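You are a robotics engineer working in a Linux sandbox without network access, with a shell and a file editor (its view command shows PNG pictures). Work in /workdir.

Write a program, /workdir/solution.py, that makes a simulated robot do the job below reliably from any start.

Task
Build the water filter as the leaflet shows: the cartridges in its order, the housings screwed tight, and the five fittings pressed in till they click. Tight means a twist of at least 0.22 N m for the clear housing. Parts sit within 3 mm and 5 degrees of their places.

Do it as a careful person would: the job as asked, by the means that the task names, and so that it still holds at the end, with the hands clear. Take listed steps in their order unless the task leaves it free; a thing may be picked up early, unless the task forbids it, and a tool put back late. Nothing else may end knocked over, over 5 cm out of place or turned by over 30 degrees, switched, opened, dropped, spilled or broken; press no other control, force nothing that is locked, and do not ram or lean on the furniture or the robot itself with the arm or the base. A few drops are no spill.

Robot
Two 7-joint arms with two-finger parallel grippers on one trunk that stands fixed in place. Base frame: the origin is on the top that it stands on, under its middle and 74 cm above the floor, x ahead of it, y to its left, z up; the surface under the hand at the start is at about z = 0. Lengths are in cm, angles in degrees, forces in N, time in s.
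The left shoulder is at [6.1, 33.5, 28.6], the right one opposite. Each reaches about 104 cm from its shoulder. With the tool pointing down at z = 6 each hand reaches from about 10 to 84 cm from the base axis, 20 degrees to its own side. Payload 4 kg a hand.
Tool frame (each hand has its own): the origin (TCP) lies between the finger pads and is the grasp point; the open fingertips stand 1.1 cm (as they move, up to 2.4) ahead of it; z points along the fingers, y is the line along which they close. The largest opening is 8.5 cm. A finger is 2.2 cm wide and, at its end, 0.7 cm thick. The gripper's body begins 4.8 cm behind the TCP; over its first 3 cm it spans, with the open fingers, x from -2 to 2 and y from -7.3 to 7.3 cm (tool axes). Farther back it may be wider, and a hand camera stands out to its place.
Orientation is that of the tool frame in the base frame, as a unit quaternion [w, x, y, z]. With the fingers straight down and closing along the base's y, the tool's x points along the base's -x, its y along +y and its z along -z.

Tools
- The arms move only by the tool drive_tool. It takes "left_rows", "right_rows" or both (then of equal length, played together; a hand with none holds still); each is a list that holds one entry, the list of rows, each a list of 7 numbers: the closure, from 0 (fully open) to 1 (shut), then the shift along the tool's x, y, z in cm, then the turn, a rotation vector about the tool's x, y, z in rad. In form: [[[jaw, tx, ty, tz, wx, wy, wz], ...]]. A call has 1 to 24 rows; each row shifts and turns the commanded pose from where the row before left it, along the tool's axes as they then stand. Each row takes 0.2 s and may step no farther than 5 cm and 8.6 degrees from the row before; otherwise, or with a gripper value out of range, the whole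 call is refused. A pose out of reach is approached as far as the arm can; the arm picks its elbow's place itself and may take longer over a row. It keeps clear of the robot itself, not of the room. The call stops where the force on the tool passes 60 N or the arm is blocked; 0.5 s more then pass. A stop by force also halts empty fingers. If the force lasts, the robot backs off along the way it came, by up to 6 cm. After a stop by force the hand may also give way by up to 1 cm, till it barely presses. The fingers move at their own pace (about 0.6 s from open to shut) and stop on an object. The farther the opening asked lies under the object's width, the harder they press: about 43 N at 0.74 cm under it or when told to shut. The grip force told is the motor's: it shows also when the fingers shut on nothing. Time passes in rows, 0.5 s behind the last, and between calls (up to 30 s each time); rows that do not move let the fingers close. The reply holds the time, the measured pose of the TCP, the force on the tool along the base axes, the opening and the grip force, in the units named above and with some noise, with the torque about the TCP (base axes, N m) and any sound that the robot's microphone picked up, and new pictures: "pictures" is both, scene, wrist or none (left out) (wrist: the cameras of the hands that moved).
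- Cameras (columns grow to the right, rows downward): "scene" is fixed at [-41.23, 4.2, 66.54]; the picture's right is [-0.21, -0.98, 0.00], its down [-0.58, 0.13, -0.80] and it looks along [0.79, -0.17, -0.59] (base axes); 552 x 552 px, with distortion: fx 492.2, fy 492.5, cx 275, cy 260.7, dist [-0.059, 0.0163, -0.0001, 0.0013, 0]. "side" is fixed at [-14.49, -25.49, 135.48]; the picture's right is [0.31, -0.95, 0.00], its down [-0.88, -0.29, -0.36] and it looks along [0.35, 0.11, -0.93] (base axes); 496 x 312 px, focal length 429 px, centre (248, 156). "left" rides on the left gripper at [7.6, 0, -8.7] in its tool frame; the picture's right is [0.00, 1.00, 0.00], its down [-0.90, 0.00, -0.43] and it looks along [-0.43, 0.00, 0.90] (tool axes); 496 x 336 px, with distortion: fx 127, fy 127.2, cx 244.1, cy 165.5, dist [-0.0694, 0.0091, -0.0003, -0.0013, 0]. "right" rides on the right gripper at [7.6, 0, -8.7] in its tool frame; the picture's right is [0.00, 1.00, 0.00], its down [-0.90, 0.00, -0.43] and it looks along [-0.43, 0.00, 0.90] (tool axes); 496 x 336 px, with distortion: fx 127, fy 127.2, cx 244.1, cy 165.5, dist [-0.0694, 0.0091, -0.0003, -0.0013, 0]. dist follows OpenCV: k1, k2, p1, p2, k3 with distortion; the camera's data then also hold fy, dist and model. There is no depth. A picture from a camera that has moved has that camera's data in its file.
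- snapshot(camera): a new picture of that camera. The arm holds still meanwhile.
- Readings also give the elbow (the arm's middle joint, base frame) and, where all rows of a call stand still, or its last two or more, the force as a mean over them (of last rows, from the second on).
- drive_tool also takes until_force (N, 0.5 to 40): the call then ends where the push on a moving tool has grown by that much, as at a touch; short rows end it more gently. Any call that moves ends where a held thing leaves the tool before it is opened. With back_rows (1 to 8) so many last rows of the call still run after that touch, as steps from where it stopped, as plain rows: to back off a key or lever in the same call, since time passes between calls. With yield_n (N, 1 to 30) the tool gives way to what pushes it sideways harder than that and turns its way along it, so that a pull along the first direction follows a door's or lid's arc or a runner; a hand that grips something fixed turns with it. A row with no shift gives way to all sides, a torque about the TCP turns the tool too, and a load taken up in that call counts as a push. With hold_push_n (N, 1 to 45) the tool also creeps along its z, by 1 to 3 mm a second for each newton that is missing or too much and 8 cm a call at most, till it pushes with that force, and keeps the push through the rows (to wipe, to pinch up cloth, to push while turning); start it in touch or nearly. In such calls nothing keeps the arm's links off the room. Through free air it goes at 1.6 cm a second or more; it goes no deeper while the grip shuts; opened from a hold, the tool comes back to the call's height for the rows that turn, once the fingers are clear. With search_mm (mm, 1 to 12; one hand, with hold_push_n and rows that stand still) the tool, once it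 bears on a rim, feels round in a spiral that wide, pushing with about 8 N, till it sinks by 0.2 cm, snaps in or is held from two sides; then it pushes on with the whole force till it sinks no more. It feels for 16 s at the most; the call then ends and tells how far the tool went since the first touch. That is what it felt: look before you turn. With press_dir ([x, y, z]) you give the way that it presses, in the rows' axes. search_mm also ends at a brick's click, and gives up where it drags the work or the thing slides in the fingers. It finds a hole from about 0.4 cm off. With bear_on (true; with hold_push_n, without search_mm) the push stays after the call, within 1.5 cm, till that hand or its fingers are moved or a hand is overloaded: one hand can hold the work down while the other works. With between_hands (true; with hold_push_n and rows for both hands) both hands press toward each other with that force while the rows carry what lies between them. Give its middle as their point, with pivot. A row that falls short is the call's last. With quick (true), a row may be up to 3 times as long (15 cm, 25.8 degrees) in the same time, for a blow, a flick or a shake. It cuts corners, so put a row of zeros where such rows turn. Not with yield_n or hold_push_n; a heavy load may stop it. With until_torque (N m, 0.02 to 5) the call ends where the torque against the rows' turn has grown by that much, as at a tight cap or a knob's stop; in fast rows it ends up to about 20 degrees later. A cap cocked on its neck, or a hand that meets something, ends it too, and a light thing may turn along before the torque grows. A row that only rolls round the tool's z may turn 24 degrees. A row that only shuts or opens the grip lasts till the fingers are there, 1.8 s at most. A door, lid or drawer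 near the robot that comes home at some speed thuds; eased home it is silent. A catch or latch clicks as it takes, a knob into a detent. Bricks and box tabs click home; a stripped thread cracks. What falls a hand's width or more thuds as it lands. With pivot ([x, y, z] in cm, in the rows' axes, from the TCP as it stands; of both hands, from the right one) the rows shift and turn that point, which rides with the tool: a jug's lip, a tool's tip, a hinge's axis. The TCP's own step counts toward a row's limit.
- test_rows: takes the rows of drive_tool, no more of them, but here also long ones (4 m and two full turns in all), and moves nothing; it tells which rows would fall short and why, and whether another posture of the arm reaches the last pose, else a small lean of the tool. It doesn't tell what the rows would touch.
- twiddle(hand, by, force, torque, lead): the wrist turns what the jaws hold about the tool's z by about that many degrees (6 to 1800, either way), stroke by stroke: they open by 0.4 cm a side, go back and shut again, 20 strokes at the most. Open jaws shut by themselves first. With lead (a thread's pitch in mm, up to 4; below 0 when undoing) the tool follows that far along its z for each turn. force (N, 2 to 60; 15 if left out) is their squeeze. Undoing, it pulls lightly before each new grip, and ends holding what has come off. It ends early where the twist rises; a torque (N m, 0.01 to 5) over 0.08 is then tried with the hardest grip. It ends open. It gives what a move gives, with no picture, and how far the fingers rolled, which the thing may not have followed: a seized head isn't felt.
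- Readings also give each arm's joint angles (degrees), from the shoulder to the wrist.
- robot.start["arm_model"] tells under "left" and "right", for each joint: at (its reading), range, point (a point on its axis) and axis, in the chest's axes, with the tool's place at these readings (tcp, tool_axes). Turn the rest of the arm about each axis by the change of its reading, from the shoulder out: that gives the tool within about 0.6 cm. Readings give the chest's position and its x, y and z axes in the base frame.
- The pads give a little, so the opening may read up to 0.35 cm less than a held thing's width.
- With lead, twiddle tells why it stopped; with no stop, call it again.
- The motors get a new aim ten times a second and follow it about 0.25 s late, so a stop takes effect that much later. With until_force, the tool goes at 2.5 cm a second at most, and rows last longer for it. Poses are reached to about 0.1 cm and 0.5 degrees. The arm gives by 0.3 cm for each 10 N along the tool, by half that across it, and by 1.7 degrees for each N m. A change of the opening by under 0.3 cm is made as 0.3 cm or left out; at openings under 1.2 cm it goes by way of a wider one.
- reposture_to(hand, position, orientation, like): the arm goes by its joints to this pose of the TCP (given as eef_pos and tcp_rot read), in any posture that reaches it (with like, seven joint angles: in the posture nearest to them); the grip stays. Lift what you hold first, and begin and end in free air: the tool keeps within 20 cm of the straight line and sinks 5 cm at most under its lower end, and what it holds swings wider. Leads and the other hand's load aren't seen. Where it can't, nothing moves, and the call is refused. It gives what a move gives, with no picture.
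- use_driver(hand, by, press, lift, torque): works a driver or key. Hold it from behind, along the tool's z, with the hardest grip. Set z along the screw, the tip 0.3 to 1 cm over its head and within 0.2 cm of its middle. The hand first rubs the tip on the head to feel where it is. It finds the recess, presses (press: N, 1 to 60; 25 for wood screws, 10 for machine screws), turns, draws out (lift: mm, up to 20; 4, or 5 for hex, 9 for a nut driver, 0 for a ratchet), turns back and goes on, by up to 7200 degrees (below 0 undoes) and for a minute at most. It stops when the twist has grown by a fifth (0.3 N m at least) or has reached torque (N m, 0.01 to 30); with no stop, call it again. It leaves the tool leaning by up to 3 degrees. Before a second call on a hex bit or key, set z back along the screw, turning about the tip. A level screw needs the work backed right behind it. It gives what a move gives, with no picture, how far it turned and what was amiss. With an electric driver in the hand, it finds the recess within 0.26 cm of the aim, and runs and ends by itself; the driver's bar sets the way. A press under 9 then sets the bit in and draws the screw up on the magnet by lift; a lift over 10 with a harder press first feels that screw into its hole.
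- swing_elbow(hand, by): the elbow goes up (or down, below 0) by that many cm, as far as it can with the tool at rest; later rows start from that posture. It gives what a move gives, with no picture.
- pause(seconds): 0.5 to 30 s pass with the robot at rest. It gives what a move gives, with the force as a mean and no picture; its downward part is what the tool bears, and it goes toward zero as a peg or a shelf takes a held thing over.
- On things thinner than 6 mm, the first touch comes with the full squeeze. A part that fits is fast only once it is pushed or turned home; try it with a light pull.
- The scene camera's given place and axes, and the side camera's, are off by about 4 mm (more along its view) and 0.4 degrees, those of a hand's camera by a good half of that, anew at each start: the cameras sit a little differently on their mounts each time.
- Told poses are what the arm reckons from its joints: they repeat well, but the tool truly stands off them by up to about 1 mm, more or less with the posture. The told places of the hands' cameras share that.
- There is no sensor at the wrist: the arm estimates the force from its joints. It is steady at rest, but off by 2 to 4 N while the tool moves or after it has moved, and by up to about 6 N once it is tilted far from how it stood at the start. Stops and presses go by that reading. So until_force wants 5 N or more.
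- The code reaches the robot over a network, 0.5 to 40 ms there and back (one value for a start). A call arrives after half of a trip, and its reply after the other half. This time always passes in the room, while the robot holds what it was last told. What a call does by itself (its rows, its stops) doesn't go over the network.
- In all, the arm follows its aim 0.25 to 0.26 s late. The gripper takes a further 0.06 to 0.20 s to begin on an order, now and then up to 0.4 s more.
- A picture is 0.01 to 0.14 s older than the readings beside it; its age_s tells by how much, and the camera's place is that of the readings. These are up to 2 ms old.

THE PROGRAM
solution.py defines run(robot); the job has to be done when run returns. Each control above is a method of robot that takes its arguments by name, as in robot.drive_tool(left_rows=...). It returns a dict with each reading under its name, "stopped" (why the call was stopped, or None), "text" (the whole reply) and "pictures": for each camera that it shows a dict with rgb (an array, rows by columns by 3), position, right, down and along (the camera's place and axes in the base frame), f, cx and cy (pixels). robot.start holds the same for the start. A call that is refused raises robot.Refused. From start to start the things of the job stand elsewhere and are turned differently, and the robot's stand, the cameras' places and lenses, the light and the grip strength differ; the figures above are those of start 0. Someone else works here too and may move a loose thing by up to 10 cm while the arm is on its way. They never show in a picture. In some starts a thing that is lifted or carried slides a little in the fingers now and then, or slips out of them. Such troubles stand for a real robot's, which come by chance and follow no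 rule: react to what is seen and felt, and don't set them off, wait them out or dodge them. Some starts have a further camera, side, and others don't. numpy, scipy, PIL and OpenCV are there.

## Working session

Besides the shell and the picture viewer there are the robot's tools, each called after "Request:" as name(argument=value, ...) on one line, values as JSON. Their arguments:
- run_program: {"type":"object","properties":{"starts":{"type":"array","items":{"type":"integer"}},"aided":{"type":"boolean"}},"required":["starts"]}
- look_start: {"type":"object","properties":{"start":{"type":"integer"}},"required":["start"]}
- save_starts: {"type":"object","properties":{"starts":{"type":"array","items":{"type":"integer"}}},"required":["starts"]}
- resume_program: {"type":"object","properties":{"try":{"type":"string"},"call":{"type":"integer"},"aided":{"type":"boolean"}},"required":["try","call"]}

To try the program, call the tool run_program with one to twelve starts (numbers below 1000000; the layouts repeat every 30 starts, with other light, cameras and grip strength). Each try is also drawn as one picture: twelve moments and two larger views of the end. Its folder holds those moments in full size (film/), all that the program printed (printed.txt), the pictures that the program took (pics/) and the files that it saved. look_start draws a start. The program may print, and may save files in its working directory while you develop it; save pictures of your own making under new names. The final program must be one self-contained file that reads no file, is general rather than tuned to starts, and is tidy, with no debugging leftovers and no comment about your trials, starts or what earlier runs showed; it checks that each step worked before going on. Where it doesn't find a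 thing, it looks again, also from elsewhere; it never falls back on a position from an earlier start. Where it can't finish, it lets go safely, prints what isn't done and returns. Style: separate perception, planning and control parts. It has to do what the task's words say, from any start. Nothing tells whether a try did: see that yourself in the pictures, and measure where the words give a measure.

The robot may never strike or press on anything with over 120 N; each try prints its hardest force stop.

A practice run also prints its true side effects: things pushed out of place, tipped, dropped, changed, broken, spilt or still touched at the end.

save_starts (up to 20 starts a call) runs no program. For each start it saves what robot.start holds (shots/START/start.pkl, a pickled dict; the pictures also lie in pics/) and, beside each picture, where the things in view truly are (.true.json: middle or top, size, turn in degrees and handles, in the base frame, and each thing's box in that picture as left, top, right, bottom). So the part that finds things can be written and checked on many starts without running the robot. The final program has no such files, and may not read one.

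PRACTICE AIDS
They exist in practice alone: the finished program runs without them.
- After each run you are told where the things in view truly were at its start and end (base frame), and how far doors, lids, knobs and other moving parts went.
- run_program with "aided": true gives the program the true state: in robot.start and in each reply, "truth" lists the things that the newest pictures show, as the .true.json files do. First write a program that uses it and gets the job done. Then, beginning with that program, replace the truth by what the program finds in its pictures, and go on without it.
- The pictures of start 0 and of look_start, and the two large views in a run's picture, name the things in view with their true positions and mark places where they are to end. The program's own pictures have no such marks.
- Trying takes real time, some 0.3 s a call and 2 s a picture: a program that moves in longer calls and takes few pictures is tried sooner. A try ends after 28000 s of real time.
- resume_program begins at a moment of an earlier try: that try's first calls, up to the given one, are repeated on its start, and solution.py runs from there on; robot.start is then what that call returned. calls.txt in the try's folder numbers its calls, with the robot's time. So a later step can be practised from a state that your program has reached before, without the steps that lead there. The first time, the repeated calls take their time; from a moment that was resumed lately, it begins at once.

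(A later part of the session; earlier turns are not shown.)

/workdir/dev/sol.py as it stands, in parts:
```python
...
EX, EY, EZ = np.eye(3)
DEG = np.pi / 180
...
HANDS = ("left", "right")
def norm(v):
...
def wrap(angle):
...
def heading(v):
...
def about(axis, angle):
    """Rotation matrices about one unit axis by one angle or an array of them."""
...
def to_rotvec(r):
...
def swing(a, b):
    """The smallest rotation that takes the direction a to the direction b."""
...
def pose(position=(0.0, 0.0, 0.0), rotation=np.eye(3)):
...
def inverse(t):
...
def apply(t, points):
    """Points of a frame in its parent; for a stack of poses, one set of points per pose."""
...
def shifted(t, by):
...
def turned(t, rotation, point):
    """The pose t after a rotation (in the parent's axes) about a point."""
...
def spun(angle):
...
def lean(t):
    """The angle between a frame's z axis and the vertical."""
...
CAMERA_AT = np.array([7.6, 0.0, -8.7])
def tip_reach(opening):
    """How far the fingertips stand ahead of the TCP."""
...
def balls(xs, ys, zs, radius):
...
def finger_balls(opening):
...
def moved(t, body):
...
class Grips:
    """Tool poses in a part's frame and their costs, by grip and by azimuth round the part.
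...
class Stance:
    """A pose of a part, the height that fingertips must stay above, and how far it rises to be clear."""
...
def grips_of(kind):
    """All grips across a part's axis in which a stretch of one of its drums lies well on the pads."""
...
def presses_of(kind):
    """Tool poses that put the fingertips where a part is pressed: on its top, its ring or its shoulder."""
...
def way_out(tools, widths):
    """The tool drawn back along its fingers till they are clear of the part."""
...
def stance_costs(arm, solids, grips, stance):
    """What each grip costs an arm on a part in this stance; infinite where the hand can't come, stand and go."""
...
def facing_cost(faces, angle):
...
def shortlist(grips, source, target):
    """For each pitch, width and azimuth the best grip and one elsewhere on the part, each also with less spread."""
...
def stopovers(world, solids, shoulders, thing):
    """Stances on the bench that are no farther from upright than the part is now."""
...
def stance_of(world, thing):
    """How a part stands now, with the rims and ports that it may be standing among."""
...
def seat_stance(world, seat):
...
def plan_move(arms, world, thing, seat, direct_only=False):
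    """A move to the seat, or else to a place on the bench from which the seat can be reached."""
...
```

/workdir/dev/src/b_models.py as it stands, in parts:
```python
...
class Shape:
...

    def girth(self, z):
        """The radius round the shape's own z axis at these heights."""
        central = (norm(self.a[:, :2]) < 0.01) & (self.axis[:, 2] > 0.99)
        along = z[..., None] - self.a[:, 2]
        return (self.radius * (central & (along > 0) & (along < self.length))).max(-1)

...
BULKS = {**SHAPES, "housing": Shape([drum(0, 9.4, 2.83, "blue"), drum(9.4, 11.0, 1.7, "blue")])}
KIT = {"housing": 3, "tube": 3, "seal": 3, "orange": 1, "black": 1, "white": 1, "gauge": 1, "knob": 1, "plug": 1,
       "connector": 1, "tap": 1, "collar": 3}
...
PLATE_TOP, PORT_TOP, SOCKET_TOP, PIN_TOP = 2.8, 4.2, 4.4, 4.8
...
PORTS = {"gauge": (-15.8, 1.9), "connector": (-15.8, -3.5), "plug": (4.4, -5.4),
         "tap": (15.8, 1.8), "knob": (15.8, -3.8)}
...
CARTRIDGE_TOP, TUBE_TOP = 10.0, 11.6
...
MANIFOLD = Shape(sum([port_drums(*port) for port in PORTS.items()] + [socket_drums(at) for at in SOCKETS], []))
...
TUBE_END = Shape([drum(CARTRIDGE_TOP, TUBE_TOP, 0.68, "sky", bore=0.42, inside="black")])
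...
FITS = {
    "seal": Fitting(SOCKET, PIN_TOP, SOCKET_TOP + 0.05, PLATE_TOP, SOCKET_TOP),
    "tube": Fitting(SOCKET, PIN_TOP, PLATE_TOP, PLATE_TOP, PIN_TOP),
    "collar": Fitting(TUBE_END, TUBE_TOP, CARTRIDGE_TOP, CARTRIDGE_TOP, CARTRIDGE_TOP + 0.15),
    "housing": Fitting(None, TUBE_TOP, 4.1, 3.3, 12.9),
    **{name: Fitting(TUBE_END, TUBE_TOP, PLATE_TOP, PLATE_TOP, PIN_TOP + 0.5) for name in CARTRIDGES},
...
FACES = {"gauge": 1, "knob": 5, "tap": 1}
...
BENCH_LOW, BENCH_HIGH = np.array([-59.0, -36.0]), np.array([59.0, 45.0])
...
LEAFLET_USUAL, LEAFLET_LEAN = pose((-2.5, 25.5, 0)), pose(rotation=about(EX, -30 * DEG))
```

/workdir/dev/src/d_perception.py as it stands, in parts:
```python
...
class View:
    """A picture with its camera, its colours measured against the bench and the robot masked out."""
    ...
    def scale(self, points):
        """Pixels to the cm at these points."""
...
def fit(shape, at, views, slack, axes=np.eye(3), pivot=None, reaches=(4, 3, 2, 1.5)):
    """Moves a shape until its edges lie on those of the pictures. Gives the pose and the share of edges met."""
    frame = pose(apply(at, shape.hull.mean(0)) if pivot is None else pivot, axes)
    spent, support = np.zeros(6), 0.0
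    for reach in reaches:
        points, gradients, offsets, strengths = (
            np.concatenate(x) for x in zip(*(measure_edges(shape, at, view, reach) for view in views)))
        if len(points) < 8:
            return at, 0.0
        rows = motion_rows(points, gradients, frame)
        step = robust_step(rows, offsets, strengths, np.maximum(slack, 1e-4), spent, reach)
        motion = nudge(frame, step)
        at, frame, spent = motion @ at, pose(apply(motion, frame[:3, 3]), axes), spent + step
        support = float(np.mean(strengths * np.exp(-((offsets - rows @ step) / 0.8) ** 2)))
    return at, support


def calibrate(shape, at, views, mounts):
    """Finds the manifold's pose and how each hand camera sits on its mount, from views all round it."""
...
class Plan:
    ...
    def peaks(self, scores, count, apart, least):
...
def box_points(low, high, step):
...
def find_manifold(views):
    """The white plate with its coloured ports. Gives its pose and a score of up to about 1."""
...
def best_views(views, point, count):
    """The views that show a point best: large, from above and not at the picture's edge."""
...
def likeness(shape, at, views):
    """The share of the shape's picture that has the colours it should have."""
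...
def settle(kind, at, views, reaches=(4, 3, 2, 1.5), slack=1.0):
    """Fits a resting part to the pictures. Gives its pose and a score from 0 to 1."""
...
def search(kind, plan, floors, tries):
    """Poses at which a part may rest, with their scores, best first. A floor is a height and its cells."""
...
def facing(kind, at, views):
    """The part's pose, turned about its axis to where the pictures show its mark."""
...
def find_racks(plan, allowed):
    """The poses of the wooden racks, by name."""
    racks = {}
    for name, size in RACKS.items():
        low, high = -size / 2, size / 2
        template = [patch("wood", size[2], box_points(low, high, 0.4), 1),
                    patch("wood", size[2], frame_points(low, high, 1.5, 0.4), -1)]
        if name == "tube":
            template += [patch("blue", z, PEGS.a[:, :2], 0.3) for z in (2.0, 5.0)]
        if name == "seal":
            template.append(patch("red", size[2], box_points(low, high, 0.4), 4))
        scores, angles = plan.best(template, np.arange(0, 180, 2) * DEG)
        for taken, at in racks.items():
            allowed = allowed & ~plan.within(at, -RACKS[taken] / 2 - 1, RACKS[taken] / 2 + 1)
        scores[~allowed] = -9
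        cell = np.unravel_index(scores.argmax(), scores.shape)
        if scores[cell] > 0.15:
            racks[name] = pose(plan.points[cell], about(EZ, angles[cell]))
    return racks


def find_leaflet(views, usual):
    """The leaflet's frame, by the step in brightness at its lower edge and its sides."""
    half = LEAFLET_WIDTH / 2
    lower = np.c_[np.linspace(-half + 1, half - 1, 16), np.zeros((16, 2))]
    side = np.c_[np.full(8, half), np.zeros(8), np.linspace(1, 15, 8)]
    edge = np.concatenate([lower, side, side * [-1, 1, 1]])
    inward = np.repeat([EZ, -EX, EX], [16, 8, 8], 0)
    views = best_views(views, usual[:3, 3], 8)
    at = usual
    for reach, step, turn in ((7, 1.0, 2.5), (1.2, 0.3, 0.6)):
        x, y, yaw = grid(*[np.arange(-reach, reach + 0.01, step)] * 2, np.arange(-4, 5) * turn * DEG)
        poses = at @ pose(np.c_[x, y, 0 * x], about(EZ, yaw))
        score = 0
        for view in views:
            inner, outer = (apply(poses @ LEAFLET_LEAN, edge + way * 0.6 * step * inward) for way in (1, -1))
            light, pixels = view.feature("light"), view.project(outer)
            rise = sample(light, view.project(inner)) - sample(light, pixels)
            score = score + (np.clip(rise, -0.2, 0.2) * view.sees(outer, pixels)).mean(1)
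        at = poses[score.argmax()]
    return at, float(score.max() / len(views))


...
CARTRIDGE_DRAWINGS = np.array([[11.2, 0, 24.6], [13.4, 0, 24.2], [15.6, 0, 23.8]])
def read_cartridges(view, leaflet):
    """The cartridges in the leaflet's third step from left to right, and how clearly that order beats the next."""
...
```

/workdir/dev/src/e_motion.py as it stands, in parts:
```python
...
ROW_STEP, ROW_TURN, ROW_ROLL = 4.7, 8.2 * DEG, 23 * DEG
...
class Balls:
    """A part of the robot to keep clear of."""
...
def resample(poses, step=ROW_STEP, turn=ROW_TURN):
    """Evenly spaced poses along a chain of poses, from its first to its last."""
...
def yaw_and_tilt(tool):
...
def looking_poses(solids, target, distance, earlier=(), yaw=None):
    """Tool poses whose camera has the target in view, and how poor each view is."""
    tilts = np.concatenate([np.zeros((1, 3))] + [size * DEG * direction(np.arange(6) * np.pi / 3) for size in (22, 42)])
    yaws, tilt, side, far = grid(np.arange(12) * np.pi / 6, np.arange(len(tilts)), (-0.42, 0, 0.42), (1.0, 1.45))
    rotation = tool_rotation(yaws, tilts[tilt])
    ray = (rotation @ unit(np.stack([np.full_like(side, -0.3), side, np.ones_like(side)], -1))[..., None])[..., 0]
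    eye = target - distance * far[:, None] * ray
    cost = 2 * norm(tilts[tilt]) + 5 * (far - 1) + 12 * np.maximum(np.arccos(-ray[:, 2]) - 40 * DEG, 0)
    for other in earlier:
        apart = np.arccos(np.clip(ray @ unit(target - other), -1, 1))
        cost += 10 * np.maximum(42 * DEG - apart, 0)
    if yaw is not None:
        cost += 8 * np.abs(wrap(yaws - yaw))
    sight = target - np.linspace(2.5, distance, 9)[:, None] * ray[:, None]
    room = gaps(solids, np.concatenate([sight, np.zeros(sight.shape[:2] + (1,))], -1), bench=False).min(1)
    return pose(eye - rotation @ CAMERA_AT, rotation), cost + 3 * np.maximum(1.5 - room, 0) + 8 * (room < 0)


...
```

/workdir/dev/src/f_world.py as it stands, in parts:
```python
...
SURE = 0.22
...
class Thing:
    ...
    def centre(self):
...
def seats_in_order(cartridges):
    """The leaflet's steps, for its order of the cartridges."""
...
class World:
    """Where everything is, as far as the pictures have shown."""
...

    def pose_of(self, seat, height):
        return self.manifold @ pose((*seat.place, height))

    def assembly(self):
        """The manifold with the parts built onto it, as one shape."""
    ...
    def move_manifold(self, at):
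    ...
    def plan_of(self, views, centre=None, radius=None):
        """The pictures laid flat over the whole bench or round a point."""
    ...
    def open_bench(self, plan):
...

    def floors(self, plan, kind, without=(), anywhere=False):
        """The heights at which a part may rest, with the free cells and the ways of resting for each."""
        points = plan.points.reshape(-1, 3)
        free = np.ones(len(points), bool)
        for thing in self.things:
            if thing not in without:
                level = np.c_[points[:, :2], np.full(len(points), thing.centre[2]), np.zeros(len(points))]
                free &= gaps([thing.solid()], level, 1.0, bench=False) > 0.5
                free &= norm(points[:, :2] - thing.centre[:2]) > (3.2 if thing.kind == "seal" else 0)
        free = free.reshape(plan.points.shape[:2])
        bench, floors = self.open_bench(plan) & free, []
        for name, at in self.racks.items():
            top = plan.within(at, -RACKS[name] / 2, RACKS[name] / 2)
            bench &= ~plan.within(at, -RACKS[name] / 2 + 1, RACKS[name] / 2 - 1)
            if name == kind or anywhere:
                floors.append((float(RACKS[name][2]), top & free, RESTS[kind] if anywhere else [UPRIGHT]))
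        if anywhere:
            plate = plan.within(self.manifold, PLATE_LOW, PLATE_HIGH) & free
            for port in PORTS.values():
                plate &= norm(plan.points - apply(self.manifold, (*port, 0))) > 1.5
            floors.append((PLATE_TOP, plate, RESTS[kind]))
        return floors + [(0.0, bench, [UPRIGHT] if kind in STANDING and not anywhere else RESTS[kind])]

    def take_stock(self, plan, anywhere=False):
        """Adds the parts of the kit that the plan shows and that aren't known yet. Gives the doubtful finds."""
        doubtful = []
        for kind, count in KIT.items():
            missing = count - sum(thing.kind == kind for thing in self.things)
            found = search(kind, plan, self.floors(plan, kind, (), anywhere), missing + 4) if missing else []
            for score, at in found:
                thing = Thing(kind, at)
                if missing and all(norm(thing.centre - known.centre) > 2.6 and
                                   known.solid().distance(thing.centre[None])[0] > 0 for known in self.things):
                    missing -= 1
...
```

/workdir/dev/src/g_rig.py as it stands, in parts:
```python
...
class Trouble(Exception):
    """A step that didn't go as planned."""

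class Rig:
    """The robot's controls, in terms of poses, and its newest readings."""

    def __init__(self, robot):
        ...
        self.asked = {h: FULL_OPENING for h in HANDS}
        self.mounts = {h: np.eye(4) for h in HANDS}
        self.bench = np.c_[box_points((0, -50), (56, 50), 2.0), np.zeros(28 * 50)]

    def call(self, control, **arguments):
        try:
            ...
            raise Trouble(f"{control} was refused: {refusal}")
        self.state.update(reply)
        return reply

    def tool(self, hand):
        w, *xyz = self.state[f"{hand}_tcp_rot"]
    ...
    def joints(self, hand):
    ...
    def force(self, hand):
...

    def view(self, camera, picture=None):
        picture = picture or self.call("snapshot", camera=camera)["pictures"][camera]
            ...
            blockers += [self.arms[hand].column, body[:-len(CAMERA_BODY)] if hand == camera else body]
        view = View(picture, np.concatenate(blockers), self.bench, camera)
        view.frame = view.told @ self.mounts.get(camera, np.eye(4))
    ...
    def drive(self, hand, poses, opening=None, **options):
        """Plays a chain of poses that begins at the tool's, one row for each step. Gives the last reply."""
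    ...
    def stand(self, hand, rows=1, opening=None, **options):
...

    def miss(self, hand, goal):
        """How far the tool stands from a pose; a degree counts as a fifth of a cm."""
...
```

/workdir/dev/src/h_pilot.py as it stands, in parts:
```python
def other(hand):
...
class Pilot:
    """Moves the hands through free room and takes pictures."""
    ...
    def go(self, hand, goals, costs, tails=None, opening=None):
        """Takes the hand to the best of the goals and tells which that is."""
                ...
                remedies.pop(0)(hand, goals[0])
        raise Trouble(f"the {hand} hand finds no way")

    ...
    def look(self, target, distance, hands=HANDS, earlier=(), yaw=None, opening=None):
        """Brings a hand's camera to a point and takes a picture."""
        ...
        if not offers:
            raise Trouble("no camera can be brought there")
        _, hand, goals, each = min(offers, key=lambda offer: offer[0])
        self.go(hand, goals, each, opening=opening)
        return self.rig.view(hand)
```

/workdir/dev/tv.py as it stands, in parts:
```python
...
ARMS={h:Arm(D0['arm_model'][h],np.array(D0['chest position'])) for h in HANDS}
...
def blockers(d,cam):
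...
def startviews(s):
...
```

```bash
cd /workdir/dev; python3 - <<'E'
p='src/g_rig.py'; s=open(p).read()
s=s.replace('''        self.mounts = {h: np.eye(4) for h in HANDS}
''','''        self.mounts = {h: np.eye(4) for h in HANDS}
        self.clicks = 0
''')
s=s.replace('''        self.state.update(reply)
''','''        self.state.update(reply)
        self.clicks += any(line.startswith("heard") and ("snap" in line or "click" in line)
                           for line in reply.get("text", "").splitlines())
''')
s=s.replace("def view(self, camera, picture=None):","def view(self, camera, picture=None, load=None):")
s=s.replace('''        view = View(picture,''','''        if load is not None:
            eye = np.r_[picture["position"], 0]
            blockers.append(eye + (load - eye) * (1 + 1.5 * load[:, 3] / norm((load - eye)[:, :3]))[:, None])
        view = View(picture,''')
s=s.replace('''    def miss(self, hand, goal):''','''    def shift(self, hand, by, **options):
        return self.line(hand, shifted(self.tool(hand), by), **options)

    def tip_height(self, hand):
        fingers = moved(self.tool(hand), finger_balls(self.opening(hand)))
        return (fingers[:, 2] - fingers[:, 3]).min()

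    def miss(self, hand, goal):''')
open(p,'w').write(s)

p='src/b_models.py'; s=open(p).read()
s=s.replace('''    def girth(self, z):''','''    def balls(self):
        """Balls along the drums' axes that roughly fill the shape: rows of x, y, z and radius."""
        counts = np.maximum(np.round(self.length / self.radius), 1).astype(int)
        return np.array([[*(d.a + (k + 0.5) / n * (d.b - d.a)), d.radius]
                         for d, n in zip(self.drums, counts) for k in range(n)])

    def girth(self, z):''')
open(p,'w').write(s)

p='src/e_motion.py'; s=open(p).read()
s=s.replace("np.full_like(side, -0.3)","np.full_like(side, -0.2)")
open(p,'w').write(s)

p='src/h_pilot.py'; s=open(p).read()
s=s.replace('''        return self.rig.view(hand)
''','''        return self.view(hand)

    def view(self, hand):
        thing = self.held[hand]
        load = None if thing is None else moved(self.held_pose(hand), BULKS[thing.kind].balls())
        return self.rig.view(hand, load=load)

    def held_pose(self, hand):
        return self.rig.tool(hand) @ self.in_hand[hand]
''')
open(p,'w').write(s)

p='src/f_world.py'; s=open(p).read()
s=s.replace('''    def pose_of(self, seat, height):''','''    def loose(self, kind=None):
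        return [thing for thing in self.things if not thing.built and kind in (None, thing.kind)]

    def missing(self, kind):
        return KIT[kind] - sum(thing.kind == kind for thing in self.things)

    def pose_of(self, seat, height):''')
s=s.replace('''        for kind, count in KIT.items():
            missing = count - sum(thing.kind == kind for thing in self.things)
''','''        for kind in KIT:
            missing = self.missing(kind)
''')
open(p,'w').write(s)
E
cat > src/i_scout.py <<'E'
class Scout:
    """Finds and measures things, taking the cameras to where they are needed."""

    SURVEY_SPOTS = ((44, 20), (44, -15), (15, -20), (12, 20), (-14, -20), (-16, 20), (-43, -15), (-43, 20))

    def __init__(self, rig, pilot, world):
        self.rig, self.pilot, self.world = rig, pilot, world

    def glance(self, target, distance, hands=HANDS, **wishes):
        """One view in a list, or none if no camera gets there."""
        try:
            return [self.pilot.look(target, distance, hands, **wishes)]
        except NoWay:
            return []

    def pair(self, target, distance, hands=HANDS):
        """Views of a point from two sides."""
        views = [self.pilot.look(target, distance, hands)]
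        return views + self.glance(target, distance, hands, earlier=[views[0].eye])

    def calibrate_cameras(self):
        """Shows the manifold to each hand's camera from four sides, which tells how that sits on its mount."""
        rig, world, views = self.rig, self.world, []
        spots = box_points(BENCH_LOW, BENCH_HIGH - [0, 20], 2.5)
        rig.bench = apply(world.room, np.c_[spots, np.zeros(len(spots))])
        line = apply(world.manifold, np.linspace((-13, -1, 3.5), (13, -1, 3.5), 14))
        for hand in HANDS:
            target = line[np.abs(norm((line - rig.arms[hand].shoulder)[:, :2]) - 44).argmin()]
            yaws = yaw_and_tilt(rig.tool(hand))[0] + np.copysign(np.arange(4) * np.pi / 2, rig.joints(hand)[6])
            for yaw in yaws:
                views += self.glance(target, 22, (hand,), yaw=yaw)
        self.track_manifold(views[-2:])
        at = fit(MANIFOLD, world.manifold, views, [1, 1, 0, 0, 0, 0.05], reaches=(6, 4))[0]
        world.manifold = calibrate(MANIFOLD, at, views, rig.mounts)
        return views

    def survey(self, views=()):
        """Looks over the whole bench for the leaflet, the racks and the parts that aren't known."""
        world, views = self.world, list(views)
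        for spot in self.SURVEY_SPOTS:
            views += self.glance(apply(world.room, (*spot, 0.0)), 28)
        if not world.surveyed:
            world.leaflet = find_leaflet(views, world.leaflet)
        self.take_stock(views, world.surveyed)
        world.surveyed = True

    def look_around(self, centre, radius=13.0):
        """Takes stock again where something has been moved or has fallen."""
        self.take_stock(self.pair(centre * [1, 1, 0] + 2 * EZ, 24), True, centre, radius)

    def take_stock(self, views, anywhere, centre=None, radius=None):
        """Brings the world up to date from the views. While parts are missing it adds views of doubtful spots."""
        world, visited = self.world, []
        if world.surveyed:
            self.track_manifold(views)
        plan = world.plan_of(views, centre, radius)
        for name, at in find_racks(plan, world.open_bench(plan)).items():
            if centre is None or norm(at[:2, 3] - centre[:2]) < radius:
                world.racks[name] = at
        for thing in world.loose():
            near = best_views(views, thing.centre, 3)
            if near and near[0].scale(thing.centre) > 3.5 and settle(thing.kind, thing.at, near)[1] < 0.6 * SURE:
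                world.things.remove(thing)
        for _ in range(8 if centre is None else 2):
            doubtful = world.take_stock(plan)
            doubtful = world.take_stock(plan, True) if anywhere else doubtful
            if not any(map(world.missing, KIT)):
                break
            coverage = cv2.blur(plan.coverage(), (7, 7))
            poor = plan.peaks(np.where(world.in_reach(plan, self.rig.arms), 1 / (1 + coverage), 0), 9, 12, 0)
            targets = [thing.centre for thing in doubtful[:3]] + [plan.points[cell].astype(float) for cell in poor]
            for target in targets:
                if all(norm(target - earlier) > 4 for earlier in visited):
                    visited.append(target)
                    views = views + self.glance(target, 20)
                    break
            plan = world.plan_of(views, centre, radius)

    def read_leaflet(self):
        """The order of the cartridges from the gauge's end."""
        target, readings, eyes = apply(self.world.leaflet @ LEAFLET_LEAN, CARTRIDGE_DRAWINGS[1]), [], []
        for distance in (18, 18, 24, 14):
            for view in self.glance(target, distance, earlier=eyes[-1:]):
                eyes.append(view.eye)
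                readings.append(read_cartridges(view, self.world.leaflet))
                if readings[-1][1] > 0.25:
                    return readings[-1][0]
        order, clearness = max(readings, key=lambda reading: reading[1], default=(None, 0))
        if clearness < 0.1:
            raise Trouble("the leaflet can't be read")
        return order

    def track_manifold(self, views):
        """Follows the manifold, which stands loose. Tells how far it has gone."""
        world, shape = self.world, self.world.assembly()
        at, support = fit(shape, world.manifold, views, [0.5, 0.5, 0, 0, 0, 0.02], reaches=(5, 3, 1.5))
        LOG(f"    manifold support {support:.2f} moved {apply(inverse(world.manifold), at[:3, 3])[:2]} {np.degrees(heading((inverse(world.manifold) @ at)[:3, 0])):.2f}")  #DBG
        if support < 0.18:
            guess = find_manifold(views + [self.rig.view("scene")])[0]
            found, better = fit(shape, guess, views, [1, 1, 0, 0, 0, 0.05], reaches=(7, 4, 3, 1.5))
            at = found if better > 1.5 * support + 0.05 else at if support > 0.1 else world.manifold
        gone = norm(apply(at, shape.a) - apply(world.manifold, shape.a)).max()
        world.move_manifold(at)
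        return gone

    def mouth(self, seat, views):
        """The point, at the bench's level, over which a part has to be lowered to meet its seat."""
        world, shape = self.world, FITS[seat.kind].mouth
        at = world.pose_of(seat, 0.0)
        if shape is TUBE_END:
            tube = min((t for t in world.things if t.built and t.kind == "tube"), key=lambda t: norm(t.centre - at[:3, 3]))
            at[:2, 3] = apply(tube.at, (0, 0, TUBE_TOP - PLATE_TOP))[:2]
        if shape is not None:
            found, support = fit(shape, at, views, [0.4, 0.4, 0, 0, 0, 0], reaches=(4, 2.5, 1.5))
            LOG(f"    mouth support {support:.2f} off axis {apply(inverse(world.pose_of(seat, 0.0)), found[:3, 3])[:2]} singles", *[(lambda f: f"{(f[0] - found)[:2, 3]}{f[1]:.2f}")(fit(shape, found, [v], [0.4, 0.4, 0, 0, 0, 0], reaches=(2, 1.5))) for v in views])  #DBG
            if support < 0.12:
                raise Trouble("its seat can't be made out")
            at = found
        return at[:3, 3]

    def locate(self, thing, views):
        """Measures a part that should be about where it was. If it isn't, it is looked for and the step ends."""
        world, kind = self.world, thing.kind
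        plan = world.plan_of(views, thing.centre, 3.0)
        near = norm((plan.points - thing.centre)[..., :2]) < 3.0
        floors = [(z, cells & near, rests) for z, cells, rests in world.floors(plan, kind, [thing])]
        at, score = settle(kind, thing.at, views)
        score, at = max([(1.1 * score, at)] + search(kind, plan, floors, 2), key=lambda find: find[0])
        if len(views) > 1 and abs(np.sin(2 * lean(at))) > 0.1:
            at = fit(thing.shape, at, views, [0.3, 0.3, 0.2, 0.08, 0.08, 0.08], reaches=(3, 2, 1.5))[0]
        newest = settle(kind, at, views[-1:], (1.5,), 0.0)[1]
        LOG(f"    locate {kind} score {score:.2f} newest {newest:.2f} lean {np.degrees(lean(at)):.0f} at {apply(at, thing.shape.middle)} moved {apply(at, thing.shape.middle) - thing.centre}")  #DBG
        if min(score, 1.3 * newest) < SURE:
            world.things.remove(thing)
            self.look_around(thing.centre)
            raise Trouble("the part is no longer where it was")
        thing.at = facing(kind, at, views)
E
cat > src/j_builder.py <<'E'
class Builder:
    """Takes the parts to their seats, makes them fast and checks them."""

    ROUNDS = 12
    TOUCH, MOST_PUSH, TIGHT = 7.0, 52.0, 0.34

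    def __init__(self, rig, pilot, scout, world):
        self.rig, self.pilot, self.scout, self.world = rig, pilot, scout, world
        self.current, self.widths, self.clicks_before = None, {}, 0

    def install(self, seat):
        """Works on one seat till its part is fast. After a mishap it clears up and goes on from what it finds."""
        for _ in range(self.ROUNDS):
            try:
                if seat.thing is None:
                    self.bring(seat)
                if seat.thing is not None:
                    self.fasten(seat)
                    seat.done = True
                    return
            except Trouble as trouble:
                print(f"{seat.name}: {trouble}")
                self.clear_up()
        raise Trouble(f"{seat.name} could not be put in")

    def clear_up(self):
        """Frees the hands: what they still hold is put down on the bench, and what they lost is looked for."""
        for hand in HANDS:
            thing = self.pilot.held[hand]
            try:
                if thing is not None and self.holding(hand):
                    self.rig.shift(hand, stance_of(self.world, replace(thing, at=self.pilot.held_pose(hand))).rise * EZ)
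                    self.put_aside(hand)
            except Trouble as trouble:
                print(f"putting the {thing.kind} aside: {trouble}")
            if self.pilot.held[hand] is not None and not self.holding(hand):
                self.pilot.held[hand] = None
                self.world.things.remove(thing)
                self.rig.shift(hand, 5 * EZ)
                self.scout.look_around(self.rig.tool(hand)[:3, 3], 16.0)

    def holding(self, hand):
        return abs(self.rig.opening(hand) - self.widths[hand]) < min(0.5, 0.6 * self.widths[hand])

    # ---- taking a part

    def choose(self, seat):
        """The loose part that is easiest to bring to the seat; one that is already under way comes first."""
        world = self.world
        if not world.loose(seat.kind):
            self.scout.survey()
        things = [self.current] if self.current in world.loose(seat.kind) else world.loose(seat.kind)
        for direct_only in (True, False):
            offers = [(plan_move(self.rig.arms, world, thing, seat, direct_only), thing) for thing in things]
            offers = [offer for offer in offers if offer[0]]
            if offers:
                move, self.current = min(offers, key=lambda offer: offer[0].costs[0])
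                return self.current, move
        self.current = None
        for thing in things:
            self.scout.locate(thing, self.scout.pair(thing.centre, 18))
        raise Trouble("no grip is free" if things else "it can't be found")

    def bring(self, seat):
        """Takes a part to its seat, or to a stop-over on the way there."""
        if not any(self.pilot.held.values()):
            thing, move = self.choose(seat)
            move = self.take(thing, seat, move)
            if move.stopover:
                return self.put_down(move.hand, [move.stopover])
        self.insert(max(HANDS, key=lambda hand: self.pilot.held[hand] is not None), seat)

    def take(self, thing, seat, move):
        """Measures a part from close by and grips it. Gives the move as it stands after these looks."""
        rig, pilot = self.rig, self.pilot
        eye = apply(way_out(thing.at @ move.tools[0], move.widths[0]), CAMERA_AT)
        views = self.scout.glance(thing.centre, 16, (move.hand,), earlier=[eye], opening=move.openings[0])
        if views:
            self.scout.locate(thing, views)
        for _ in range(3):
            move, planned = plan_move(rig.arms, self.world, thing, seat), thing.at
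            if move is None:
                raise Trouble("no grip is free")
            tools = planned @ move.tools
            tails = np.stack([tools, shifted(tools, stance_of(self.world, thing).rise * EZ)], 1)
            k = self.come_before(move.hand, tools, move.costs, move.widths, move.openings, tails)
            views = views[-2:] + [pilot.view(move.hand)]
            self.scout.locate(thing, views)
            spin = heading((inverse(thing.at) @ planned)[:3, 0]) * (thing.kind not in FACES or lean(planned) > 10 * DEG)
            thing.at = thing.at @ spun(spin * (thing.kind != "tap"))
            if norm(apply(thing.at, thing.shape.hull) - apply(planned, thing.shape.hull)).max() < 0.5:
                LOG(f"    take {thing.kind} {move.hand} cost {move.costs[k]:.1f} pitch {np.degrees(np.arccos(-move.tools[k][2, 2])):.0f} width {move.widths[k]} open {move.openings[k]:.1f} via {move.stopover and move.stopover.at[:3, 3]}")  #DBG
                self.close_in(move.hand, thing.at @ move.tools[k])
                self.grasp(move.hand, thing, move.tools[k], move.widths[k])
                self.lift(move.hand, stance_of(self.world, thing).rise)
                return move
        raise Trouble("the part's place stays unsure")

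    def come_before(self, hand, tools, costs, widths, openings, tails):
        """Brings the open hand before the best of these tool poses and tells which that is."""
        k = self.pilot.go(hand, way_out(tools, widths), costs, tails, openings[0])
        if abs(self.rig.opening(hand) - openings[k]) > 0.15:
            self.rig.grip(hand, openings[k])
        return k

    def close_in(self, hand, goal):
        """Moves along the fingers to the goal; backs out if they meet something on the way."""
        rig, start = self.rig, self.rig.tool(hand)
        depth = (goal - start)[:3, 3] @ goal[:3, 2]
        rig.line(hand, goal @ pose((0.3 - depth) * EZ))
        for short, step in ((1.2, 0.5), (0.0, 0.25)):
            if rig.line(hand, goal @ pose(-short * EZ), step=step, until_force=self.TOUCH + 1)["stopped"]:
                break
        if norm((rig.tool(hand) - goal)[:3, 3]) > 0.3:
            rig.line(hand, start)
            raise Trouble("the fingers met something")

    def grasp(self, hand, thing, grip, width):
        """Closes the fingers. The pads set the part square between them; the rest is as it was measured."""
        rig = self.rig
        self.widths[hand] = width
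        rig.grip(hand, 0.0)
        LOG(f"    grasp width {rig.opening(hand):.2f} of {width:.2f} error {(inverse(thing.at @ grip) @ rig.tool(hand))[:3, 3]} force {rig.force(hand)} grip {rig.state[hand + '_grip_force']}")  #DBG
        if not self.holding(hand):
            self.let_go(hand, width)
            raise Trouble("the grip missed")
        offset = inverse(rig.tool(hand)) @ thing.at @ grip
        squared = pose(offset[:3, 3] * [1, 0, 1], about(EY, to_rotvec(offset[:3, :3])[1]))
        self.pilot.held[hand], self.pilot.in_hand[hand] = thing, squared @ inverse(grip)
        thing.built = False

    def lift(self, hand, height):
        reply = self.rig.shift(hand, height * EZ, step=1.2)
        if reply["stopped"] or not self.holding(hand):
            raise Trouble("the part slipped as it was lifted")

    def let_go(self, hand, width, opening=None):
        """Opens the fingers and draws them back. What they held stays where it is."""
        rig, thing = self.rig, self.pilot.held[hand]
        if thing is not None:
            thing.at, self.pilot.held[hand] = self.pilot.held_pose(hand), None
        rig.grip(hand, opening or width + 1.0)
        rig.line(hand, way_out(rig.tool(hand), width), step=1.5)

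    # ---- setting a part down

    def carry(self, hand, stance):
        """Takes the held part to just over a stance, turned about its axis as suits the arm."""
        rig, width = self.rig, self.widths[hand]
        spins = np.arange(30) * 12 * DEG
        tools = np.tile(spun(spins) @ inverse(self.pilot.in_hand[hand]), (2, 1, 1, 1))
        grips = Grips(tools, np.outer([0, 5], np.ones(30)), np.full(2, width), width + np.array([1.6, 0.8]))
        solids = self.pilot.solids(hand)
        for raised in (0, 0.15, 0.3):
            costs = stance_costs(rig.arms[hand], solids, grips, replace(stance, at=shifted(stance.at, raised * EZ), tilt=np.pi))
            if np.isfinite(costs).any():
                break
        costs = costs + facing_cost(stance.faces, spins)
        order = np.argsort(costs.min(0))[:min(16, np.isfinite(costs.min(0)).sum())]
        if not len(order):
            raise NoWay("the hand has no room there")
        tools = stance.at @ tools[0, order]
        k = self.pilot.go(hand, shifted(tools, stance.rise * EZ), costs.min(0)[order], tools[:, None])
        return grips.openings[costs[:, order[k]].argmin()]

    def sink(self, hand, height, floor, step=0.2, aside=np.zeros(3)):
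        """Lowers the held part's origin to a height, as far as the fingertips allow. Tells whether it touched."""
        drop = min(self.pilot.held_pose(hand)[2, 3] - height, self.rig.tip_height(hand) - floor)
        if drop < 0.03:
            return False
        stopped = self.rig.shift(hand, aside - drop * EZ, step=step, until_force=self.TOUCH)["stopped"]
        if not self.holding(hand):
            raise Trouble("the part slipped out")
        return bool(stopped)

    def put_down(self, hand, stances):
        """Sets the held part on the bench in the first of these stances that the arm can get to."""
        thing = self.pilot.held[hand]
        for stance in stances:
            try:
                opening = self.carry(hand, stance)
            except NoWay:
                continue
            self.check_grip(hand, self.pilot.view(hand))
            self.rig.line(hand, self.squared_up(hand, shifted(stance.at, 3.0 * EZ)))
            low = apply(stance.at, thing.shape.hull)[:, 2].min()
            if not self.sink(hand, stance.at[2, 3] + 0.6, stance.floor, 0.5):
                self.sink(hand, stance.at[2, 3] - low - 0.3, stance.floor)
            self.let_go(hand, self.widths[hand], opening)
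            thing.at = shifted(thing.at, -apply(thing.at, thing.shape.hull)[:, 2].min() * EZ)
            return
        raise NoWay("there is no place to put it down")

    def put_aside(self, hand):
        thing = replace(self.pilot.held[hand], at=self.pilot.held_pose(hand))
        self.put_down(hand, stopovers(self.world, self.pilot.solids(), [self.rig.arms[hand].shoulder], thing))

    def squared_up(self, hand, at):
        """The tool's pose that puts the held part's origin and axis on those of a pose, with the least turn."""
        now = self.pilot.held_pose(hand)
        return pose(at[:3, 3], swing(now[:3, 2], at[:3, 2]) @ now[:3, :3]) @ inverse(self.pilot.in_hand[hand])

    def check_grip(self, hand, view):
        """Finds in the hand's own picture whether the part has slid or swung between the pads."""
        pilot, tool, shape = self.pilot, self.rig.tool(hand), self.pilot.held[hand].shape
        pads = apply(tool, (tip_reach(self.widths[hand]) - 0.6) * EZ)
        at = pilot.held_pose(hand)
        same, support = fit(shape, at, [view], [0, 0.2 * (pilot.held[hand].kind == "knob"), 0, 0, 0, 0], tool[:3, :3], pads, (2, 1.5))
        slid, better = fit(shape, same, [view], [0.15, 0, 0.6, 0, 0.15, 0], tool[:3, :3], pads, (7, 4, 2.5, 1.5))
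        change = inverse(tool @ pose(apply(inverse(tool), pads))) @ slid @ inverse(at) @ tool @ pose(apply(inverse(tool), pads))  #DBG
        LOG(f"    in hand {support:.2f} free {better:.2f} change {change[:3, 3]} pitch {np.degrees(to_rotvec(change[:3, :3])[1]):.1f} width {self.rig.opening(hand)}")  #DBG
        pilot.in_hand[hand] = inverse(tool) @ (slid if better > 1.35 * support + 0.05 else same)

    def insert(self, hand, seat):
        """Measures the seat, lines the held part up over it and lowers it in."""
        rig, pilot, scout, world = self.rig, self.pilot, self.scout, self.world
        thing, fitting = pilot.held[hand], FITS[seat.kind]
        self.clicks_before = rig.clicks
        for _ in range(3):
            views = scout.pair(world.pose_of(seat, fitting.entry)[:3, 3], 16, (hand,))
            self.check_grip(hand, views[-1])
            scout.track_manifold(views)
            opening = self.carry(hand, seat_stance(world, seat))
            views.append(pilot.view(hand))
            self.check_grip(hand, views[-1])
            if scout.track_manifold(views[-1:]) < 0.6:
                break
        scout.track_manifold(views)
        self.thread_on(hand, seat, scout.mouth(seat, views))
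        seat.thing, thing.built = thing, True
        if seat.kind != "housing":
            self.let_go(hand, self.widths[hand], opening)

    def thread_on(self, hand, seat, mouth):
        """Lowers the held part through its seat's mouth to where it is let go."""
        rig, fitting, foot = self.rig, FITS[seat.kind], lambda: self.pilot.held_pose(hand)[:3, 3]
        bottom = fitting.home + 0.3 if seat.kind in PORTS else fitting.release - 0.3
        rig.line(hand, self.squared_up(hand, pose(mouth + (fitting.entry + 1.4) * EZ)))
        for height in (fitting.entry + 0.9, fitting.entry + 0.4):
            self.sink(hand, height, fitting.fingers, 0.5, (mouth - foot()) * [1, 1, 0])
        LOG(f"    lined up {(foot() - mouth)} lean {np.degrees(lean(self.pilot.held_pose(hand))):.1f}")  #DBG
        touched = self.sink(hand, max(fitting.entry - 0.8, bottom), fitting.fingers, 0.15, (mouth - foot()) * [1, 1, 0])
        LOG(f"    entered {touched} {(foot() - mouth)} force {rig.force(hand)}")  #DBG
        if touched and foot()[2] > max(fitting.entry - 0.45, fitting.release + 0.2):
            self.feel_for_mouth(hand, seat)
        elif seat.kind not in PORTS:
            aside = (self.world.pose_of(seat, 0.0)[:3, 3] - mouth) * (fitting.mouth is TUBE_END)
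            self.sink(hand, fitting.release + 0.6, fitting.fingers, 0.45, aside)
        self.sink(hand, bottom, fitting.fingers)
        LOG(f"    down {foot() - self.world.pose_of(seat, 0.0)[:3, 3]} force {rig.force(hand)} tips {rig.tip_height(hand):.2f}")  #DBG
        if foot()[2] > fitting.release + 0.35:
            raise Trouble("it doesn't go down onto its seat")

    def feel_for_mouth(self, hand, seat):
        """The part bears on a rim: it feels round for the way in."""
        rig, fitting = self.rig, FITS[seat.kind]
        if fitting.mouth is TUBE_END:
            raise Trouble("it bears on the tube's end")
        rig.stand(hand, 3, hold_push_n=10, search_mm=4, press_dir=(-rig.tool(hand)[2, :3]).tolist())

    # ---- making a part fast

    def fasten(self, seat):
        if seat.kind == "housing":
            self.screw(seat)
        if seat.kind in FACES:
            self.face(seat)
        if seat.kind in PORTS:
            self.press(seat)
            if self.rig.clicks == self.clicks_before:
                self.inspect(seat)
                raise Trouble("no click was heard")
        if seat.kind == "seal":
            self.press(seat, across=self.press(seat))
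        self.inspect(seat)

    def inspect(self, seat, views=None):
        """Checks in pictures that the part is on its seat. If it isn't, it counts as loose again."""
        world, thing, home = self.world, seat.thing, FITS[seat.kind].home
        views = views or [self.pilot.look(world.pose_of(seat, home)[:3, 3] + thing.shape.middle, 17)]
        sway = 0.05 * (seat.kind in ("tube", "tap"))
        for _ in range(2):
            self.scout.track_manifold(views)
            axis = world.pose_of(seat, home)[:3, 3]
            at = pose(axis, about(EZ, heading(thing.at[:3, 0])))
            slack = [0.02 if sway else 0.3] * 2 + [0, sway, sway, 0.2 * (seat.kind == "tap")]
            at, support = fit(thing.shape, at, views, slack, pivot=axis)
            score = support * np.sqrt(likeness(thing.shape, at, views))
            LOG(f"    inspect {seat.kind} score {score:.2f} off {at[:3, 3] - axis} lean {np.degrees(lean(at)):.1f}")  #DBG
            if score > 0.7 * SURE and norm(at[:3, 3] - axis) < 0.4:
                thing.at = at
                return
            views = views[-1:] + self.scout.glance(thing.centre, 17, earlier=[views[-1].eye])
        seat.thing, thing.built = None, False
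        raise Trouble("it isn't on its seat")

    def reach_for(self, thing, grips, stances, extra=0.0):
        """Brings a hand round a part, or onto it, in a grip that suits all these stances of the part."""
        offers = []
        for hand in HANDS:
            solids = self.world.solids(without=[thing]) + [Balls(self.rig.arms[other(hand)].column, 0.5)]
            costs = extra + np.max([stance_costs(self.rig.arms[hand], solids, grips, stance) for stance in stances], 0)
            offers.append((costs.min(initial=np.inf) + 0.03 * norm(self.rig.tool(hand)[:3, 3] - thing.centre), hand, costs))
        least, hand, costs = min(offers, key=lambda offer: offer[0])
        if not np.isfinite(least):
            raise NoWay("no hand has room there")
        g, a = np.unravel_index(np.argsort(costs, None)[:min(20, np.isfinite(costs).sum())], costs.shape)
        tails = np.stack([stance.at @ grips.tools[g, a] for stance in stances], 1)
        k = self.come_before(hand, tails[:, 0], costs[g, a], grips.widths[g], grips.openings[g], tails)
        self.close_in(hand, tails[k, 0])
        return hand, grips.tools[g[k], a[k]], grips.widths[g[k]]

    def face(self, seat):
        """Turns a fitting that stands loose in its port till it faces as the leaflet shows."""
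        rig, world, thing, faces = self.rig, self.world, seat.thing, FACES[seat.kind]
        for _ in range(6):
            views = self.scout.pair(apply(thing.at, thing.shape.hull[:, 2].max() * EZ * (1 - 0.4 * (seat.kind == "tap"))), 14)
            self.inspect(seat, views)
            thing.at = facing(seat.kind, thing.at, views)
            angle = -wrap(faces * heading((inverse(world.manifold) @ thing.at)[:3, 0])) / faces
            LOG(f"    face {seat.kind} off by {np.degrees(angle):.1f}")  #DBG
            if abs(angle) < 2.5 * DEG or rig.clicks > self.clicks_before:
                return
            start = Stance(world.pose_of(seat, FITS[seat.kind].home + 0.15) @ spun(heading((inverse(world.manifold) @ thing.at)[:3, 0])),
                           FITS[seat.kind].fingers, 0.0)
            grips = shortlist(grips_of(seat.kind), start, start)
            for share in (1, 0.6, 0.35, 0.2):
                stances = [replace(start, at=start.at @ spun(a))
                           for a in np.linspace(0, share * angle, 2 + int(abs(share * angle) / (25 * DEG)))]
                try:
                    hand, grip, width = self.reach_for(thing, grips, stances)
                except NoWay:
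                    continue
                self.grasp(hand, replace(thing, at=start.at), grip, width)
                turn = start.at @ spun(np.linspace(0, share * angle, 12)) @ inverse(start.at)
                rig.drive(hand, resample(turn @ rig.tool(hand)))
                thing.at = self.pilot.held_pose(hand)
                self.let_go(hand, width)
                break

    def press(self, seat, across=None):
        """Pushes a part home with the fingertips, harder step by step till it clicks. Gives the fingers' line."""
        rig, thing, fitting = self.rig, seat.thing, FITS[seat.kind]
        grips = presses_of(seat.kind)
        spin = spun(heading((inverse(self.world.manifold) @ thing.at)[:3, 0]))
        above, home = (self.world.pose_of(seat, z) @ spin for z in (fitting.release + 0.6, fitting.home))
        extra = 0.0 if across is None else 12 * np.abs((home @ grips.tools)[..., :3, 1] @ across)
        low = home if seat.kind in PORTS else above
        hand, grip, width = self.reach_for(thing, grips, [Stance(above, 0.0, 0.0), Stance(shifted(low, 0.3 * EZ), 0.0, 0.0)], extra)
        start, goal, clicks = rig.tool(hand), home @ grip, rig.clicks
        rig.line(hand, shifted(goal, -0.4 * EZ), step=0.2, until_force=self.TOUCH)
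        idle = rig.force(hand)[2]
        for _ in range(12):
            push, short = rig.force(hand)[2] - idle, (rig.tool(hand) - goal)[2, 3]
            LOG(f"    press push {push:.0f} short {short:.2f} clicks {rig.clicks - clicks}")  #DBG
            settled = short < 0.25 and (push > 18 or seat.kind in PORTS)
            if push > self.MOST_PUSH - 3 or settled and (rig.clicks > clicks or across is not None):
                break
            down = min(11, self.MOST_PUSH - push) * -EZ
            along = rig.tool(hand)[:3, 2]
            if rig.shift(hand, 0.02 * (down + (down @ along) * along))["stopped"]:
                break
        rig.shift(hand, (0.04 * rig.force(hand)[2] + max((start - rig.tool(hand))[2, 3], 0.3)) * EZ)
        rig.line(hand, way_out(start, width), step=1.5)
        return start[:3, 1]

    def screw(self, seat):
        """Runs a housing down its thread, then tightens it while pushing down, so that the manifold stays put."""
        rig, thing, fitting = self.rig, seat.thing, FITS[seat.kind]
        hand = next((h for h in HANDS if self.pilot.held[h] is thing), None)
        if hand is None:
            stance = Stance(self.world.pose_of(seat, thing.at[2, 3]), fitting.fingers, 0.0, DEG)
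            hand, grip, width = self.reach_for(thing, shortlist(grips_of("housing"), stance, stance), [stance])
            self.grasp(hand, replace(thing, at=stance.at), grip, width)
        in_hand, width = self.pilot.in_hand[hand], self.widths[hand]
        thing.at, self.pilot.held[hand] = self.pilot.held_pose(hand), None
        for _ in range(3):
            reply = rig.call("twiddle", hand=hand, by=1200, force=25, torque=0.15, lead=3)
            thing.at = rig.tool(hand) @ in_hand
            LOG(f"    twiddled foot {thing.at[:3, 3] - self.world.pose_of(seat, 0)[:3, 3]}")  #DBG
            if "twist" in (reply["stopped"] or ""):
                break
        tight = self.tighten(hand, width)
        rig.line(hand, way_out(rig.tool(hand), width), step=1.5)
        if not tight or thing.at[2, 3] > fitting.home + 0.3:
            raise Trouble("it isn't tight" if not tight else "it is tight but not down")

    def tighten(self, hand, width):
        """Turns in small steps till the twist, as a mean of several readings, is well over what counts as tight."""
        rig = self.rig

        def roll(angle):
            count = int(abs(angle) / ROW_ROLL) + 1
            rig.drive(hand, spun(np.linspace(0, angle, count + 1)))

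        def twist(count):
            return np.mean([rig.stand(hand) and rig.twist(hand) for _ in range(count)])

        for _ in range(4):
            spare = rig.arms[hand].limits[6, 1] - rig.joints(hand)[6] * np.sign(rig.arms[hand].axes[6].sum())
            if spare < 80 * DEG:
                roll(spare - 100 * DEG)
            idle = twist(1)
            rig.grip(hand, 0.0)
            rig.shift(hand, -1.0 * EZ)
            firm = 0
            for _ in range(14):
                roll(4 * DEG)
                now = twist(3) - idle
                LOG(f"    twist {now:.2f} force {rig.force(hand)}")  #DBG
                firm = firm + 1 if now > 0.75 * self.TIGHT else 0
                if firm and (now > self.TIGHT and twist(5) - idle > self.TIGHT or firm > 3):
                    break
            rig.shift(hand, 1.0 * EZ, opening=width + 1.5)
            if firm:
                return True
        return False
E
cat > src/k_run.py <<'E'
def first_look(rig):
    """The manifold's pose, from the pictures of the start or else from new ones with the hands raised."""
    views = [rig.view(camera, picture) for camera, picture in rig.robot.start["pictures"].items()]
    for _ in range(3):
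        at, score = find_manifold(views)
        LOG(f"manifold score {score:.2f}")  #DBG
        if score > 0.35:
            return at
        for hand in HANDS:
            rig.line(hand, turned(shifted(rig.tool(hand), 5 * EZ), about(EZ, -0.8), rig.tool(hand)[:3, 3]))
        views = [rig.view(camera) for camera in rig.robot.start["pictures"]]
    raise Trouble("the manifold can't be found")


def run(robot):
    rig, seats, builder = Rig(robot), [], None
    try:
        world = World(first_look(rig))
        pilot = Pilot(rig, world)
        scout = Scout(rig, pilot, world)
        builder = Builder(rig, pilot, scout, world)
        scout.survey(scout.calibrate_cameras())
        seats = seats_in_order(scout.read_leaflet())
        for seat in seats:
            builder.install(seat)
    except Trouble as trouble:
        print(f"Stopped: {trouble}.")
    undone = [seat.name for seat in seats if not seat.done] if seats else ["the whole filter"]
    print(f"Not done: {', '.join(undone)}." if undone else "The filter is built.")
E
python3 - <<'E'
p='/workdir/dev/src/g_rig.py'; s=open(p).read()
s=s.replace('''class Rig:''','''class NoWay(Trouble):
    """There is no free path or no room for a hand."""


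class Rig:''')
open(p,'w').write(s)
p='/workdir/dev/src/h_pilot.py'; s=open(p).read()
s=s.replace('raise Trouble(f"the {hand} hand finds no way")','raise NoWay(f"the {hand} hand finds no way")').replace('raise Trouble("no camera can','raise NoWay("no camera can')
open(p,'w').write(s)
p='/workdir/dev/src/d_perception.py'; s=open(p).read()
s=s.replace("    return at, float(score.max() / len(views))\n","    return at\n").replace("if scores[cell] > 0.15:","if scores[cell] > 0.42:")
open(p,'w').write(s)
p='/workdir/dev/src/f_world.py'; s=open(p).read()
s=s.replace('''    def floors(self''','''    def in_reach(self, plan, arms):
        """The cells of the open bench on which a hand could take a part."""
        apart = np.min([norm((plan.points - arm.shoulder)[..., :2]) for arm in arms.values()], 0)
        return self.open_bench(plan) & (apart > 8) & (apart < 72) & (norm(plan.points) > 8) & (plan.points[..., 0] > 0)

    def floors(self''')
open(p,'w').write(s)
E
grep -n "calibrate" t*.py | head -3; python3 - <<'E'
import sys; sys.path.insert(0,'/workdir/dev')
from tv import *
print(ARMS['left'].axes.round(2).tolist(), np.degrees(ARMS['left'].limits).round().tolist(), ARMS['left'].tool[:3,2], ARMS['left'].hand)
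print([round(find_manifold(list(v for c,v in startviews(s).items() if c!='side'))[1],2) for s in range(0,30,2)])
E
```

```text
t6.py:7:    at=calibrate(manifold_shape(),at,hv[2:],mounts)
[[0.0, 0.0, -1.0], [0.0, 1.0, -0.0], [0.0, 0.0, 1.0], [0.0, 1.0, -0.0], [0.0, 0.0, 1.0], [0.0, 1.0, -0.0], [0.0, 0.0, 1.0]] [[-175.0, 175.0], [-126.0, 126.0], [-175.0, 175.0], [2.0, 145.0], [-175.0, 175.0], [-117.0, 117.0], [-175.0, 175.0]] [0. 0. 1.] 30.950013002170664
[0.78, 1.04, 0.98, 0.9, 1.16, 0.98, 1.06, 1.02, 1.0, 0.96, 1.12, 0.94, 1.01, 0.93, 0.93]
```

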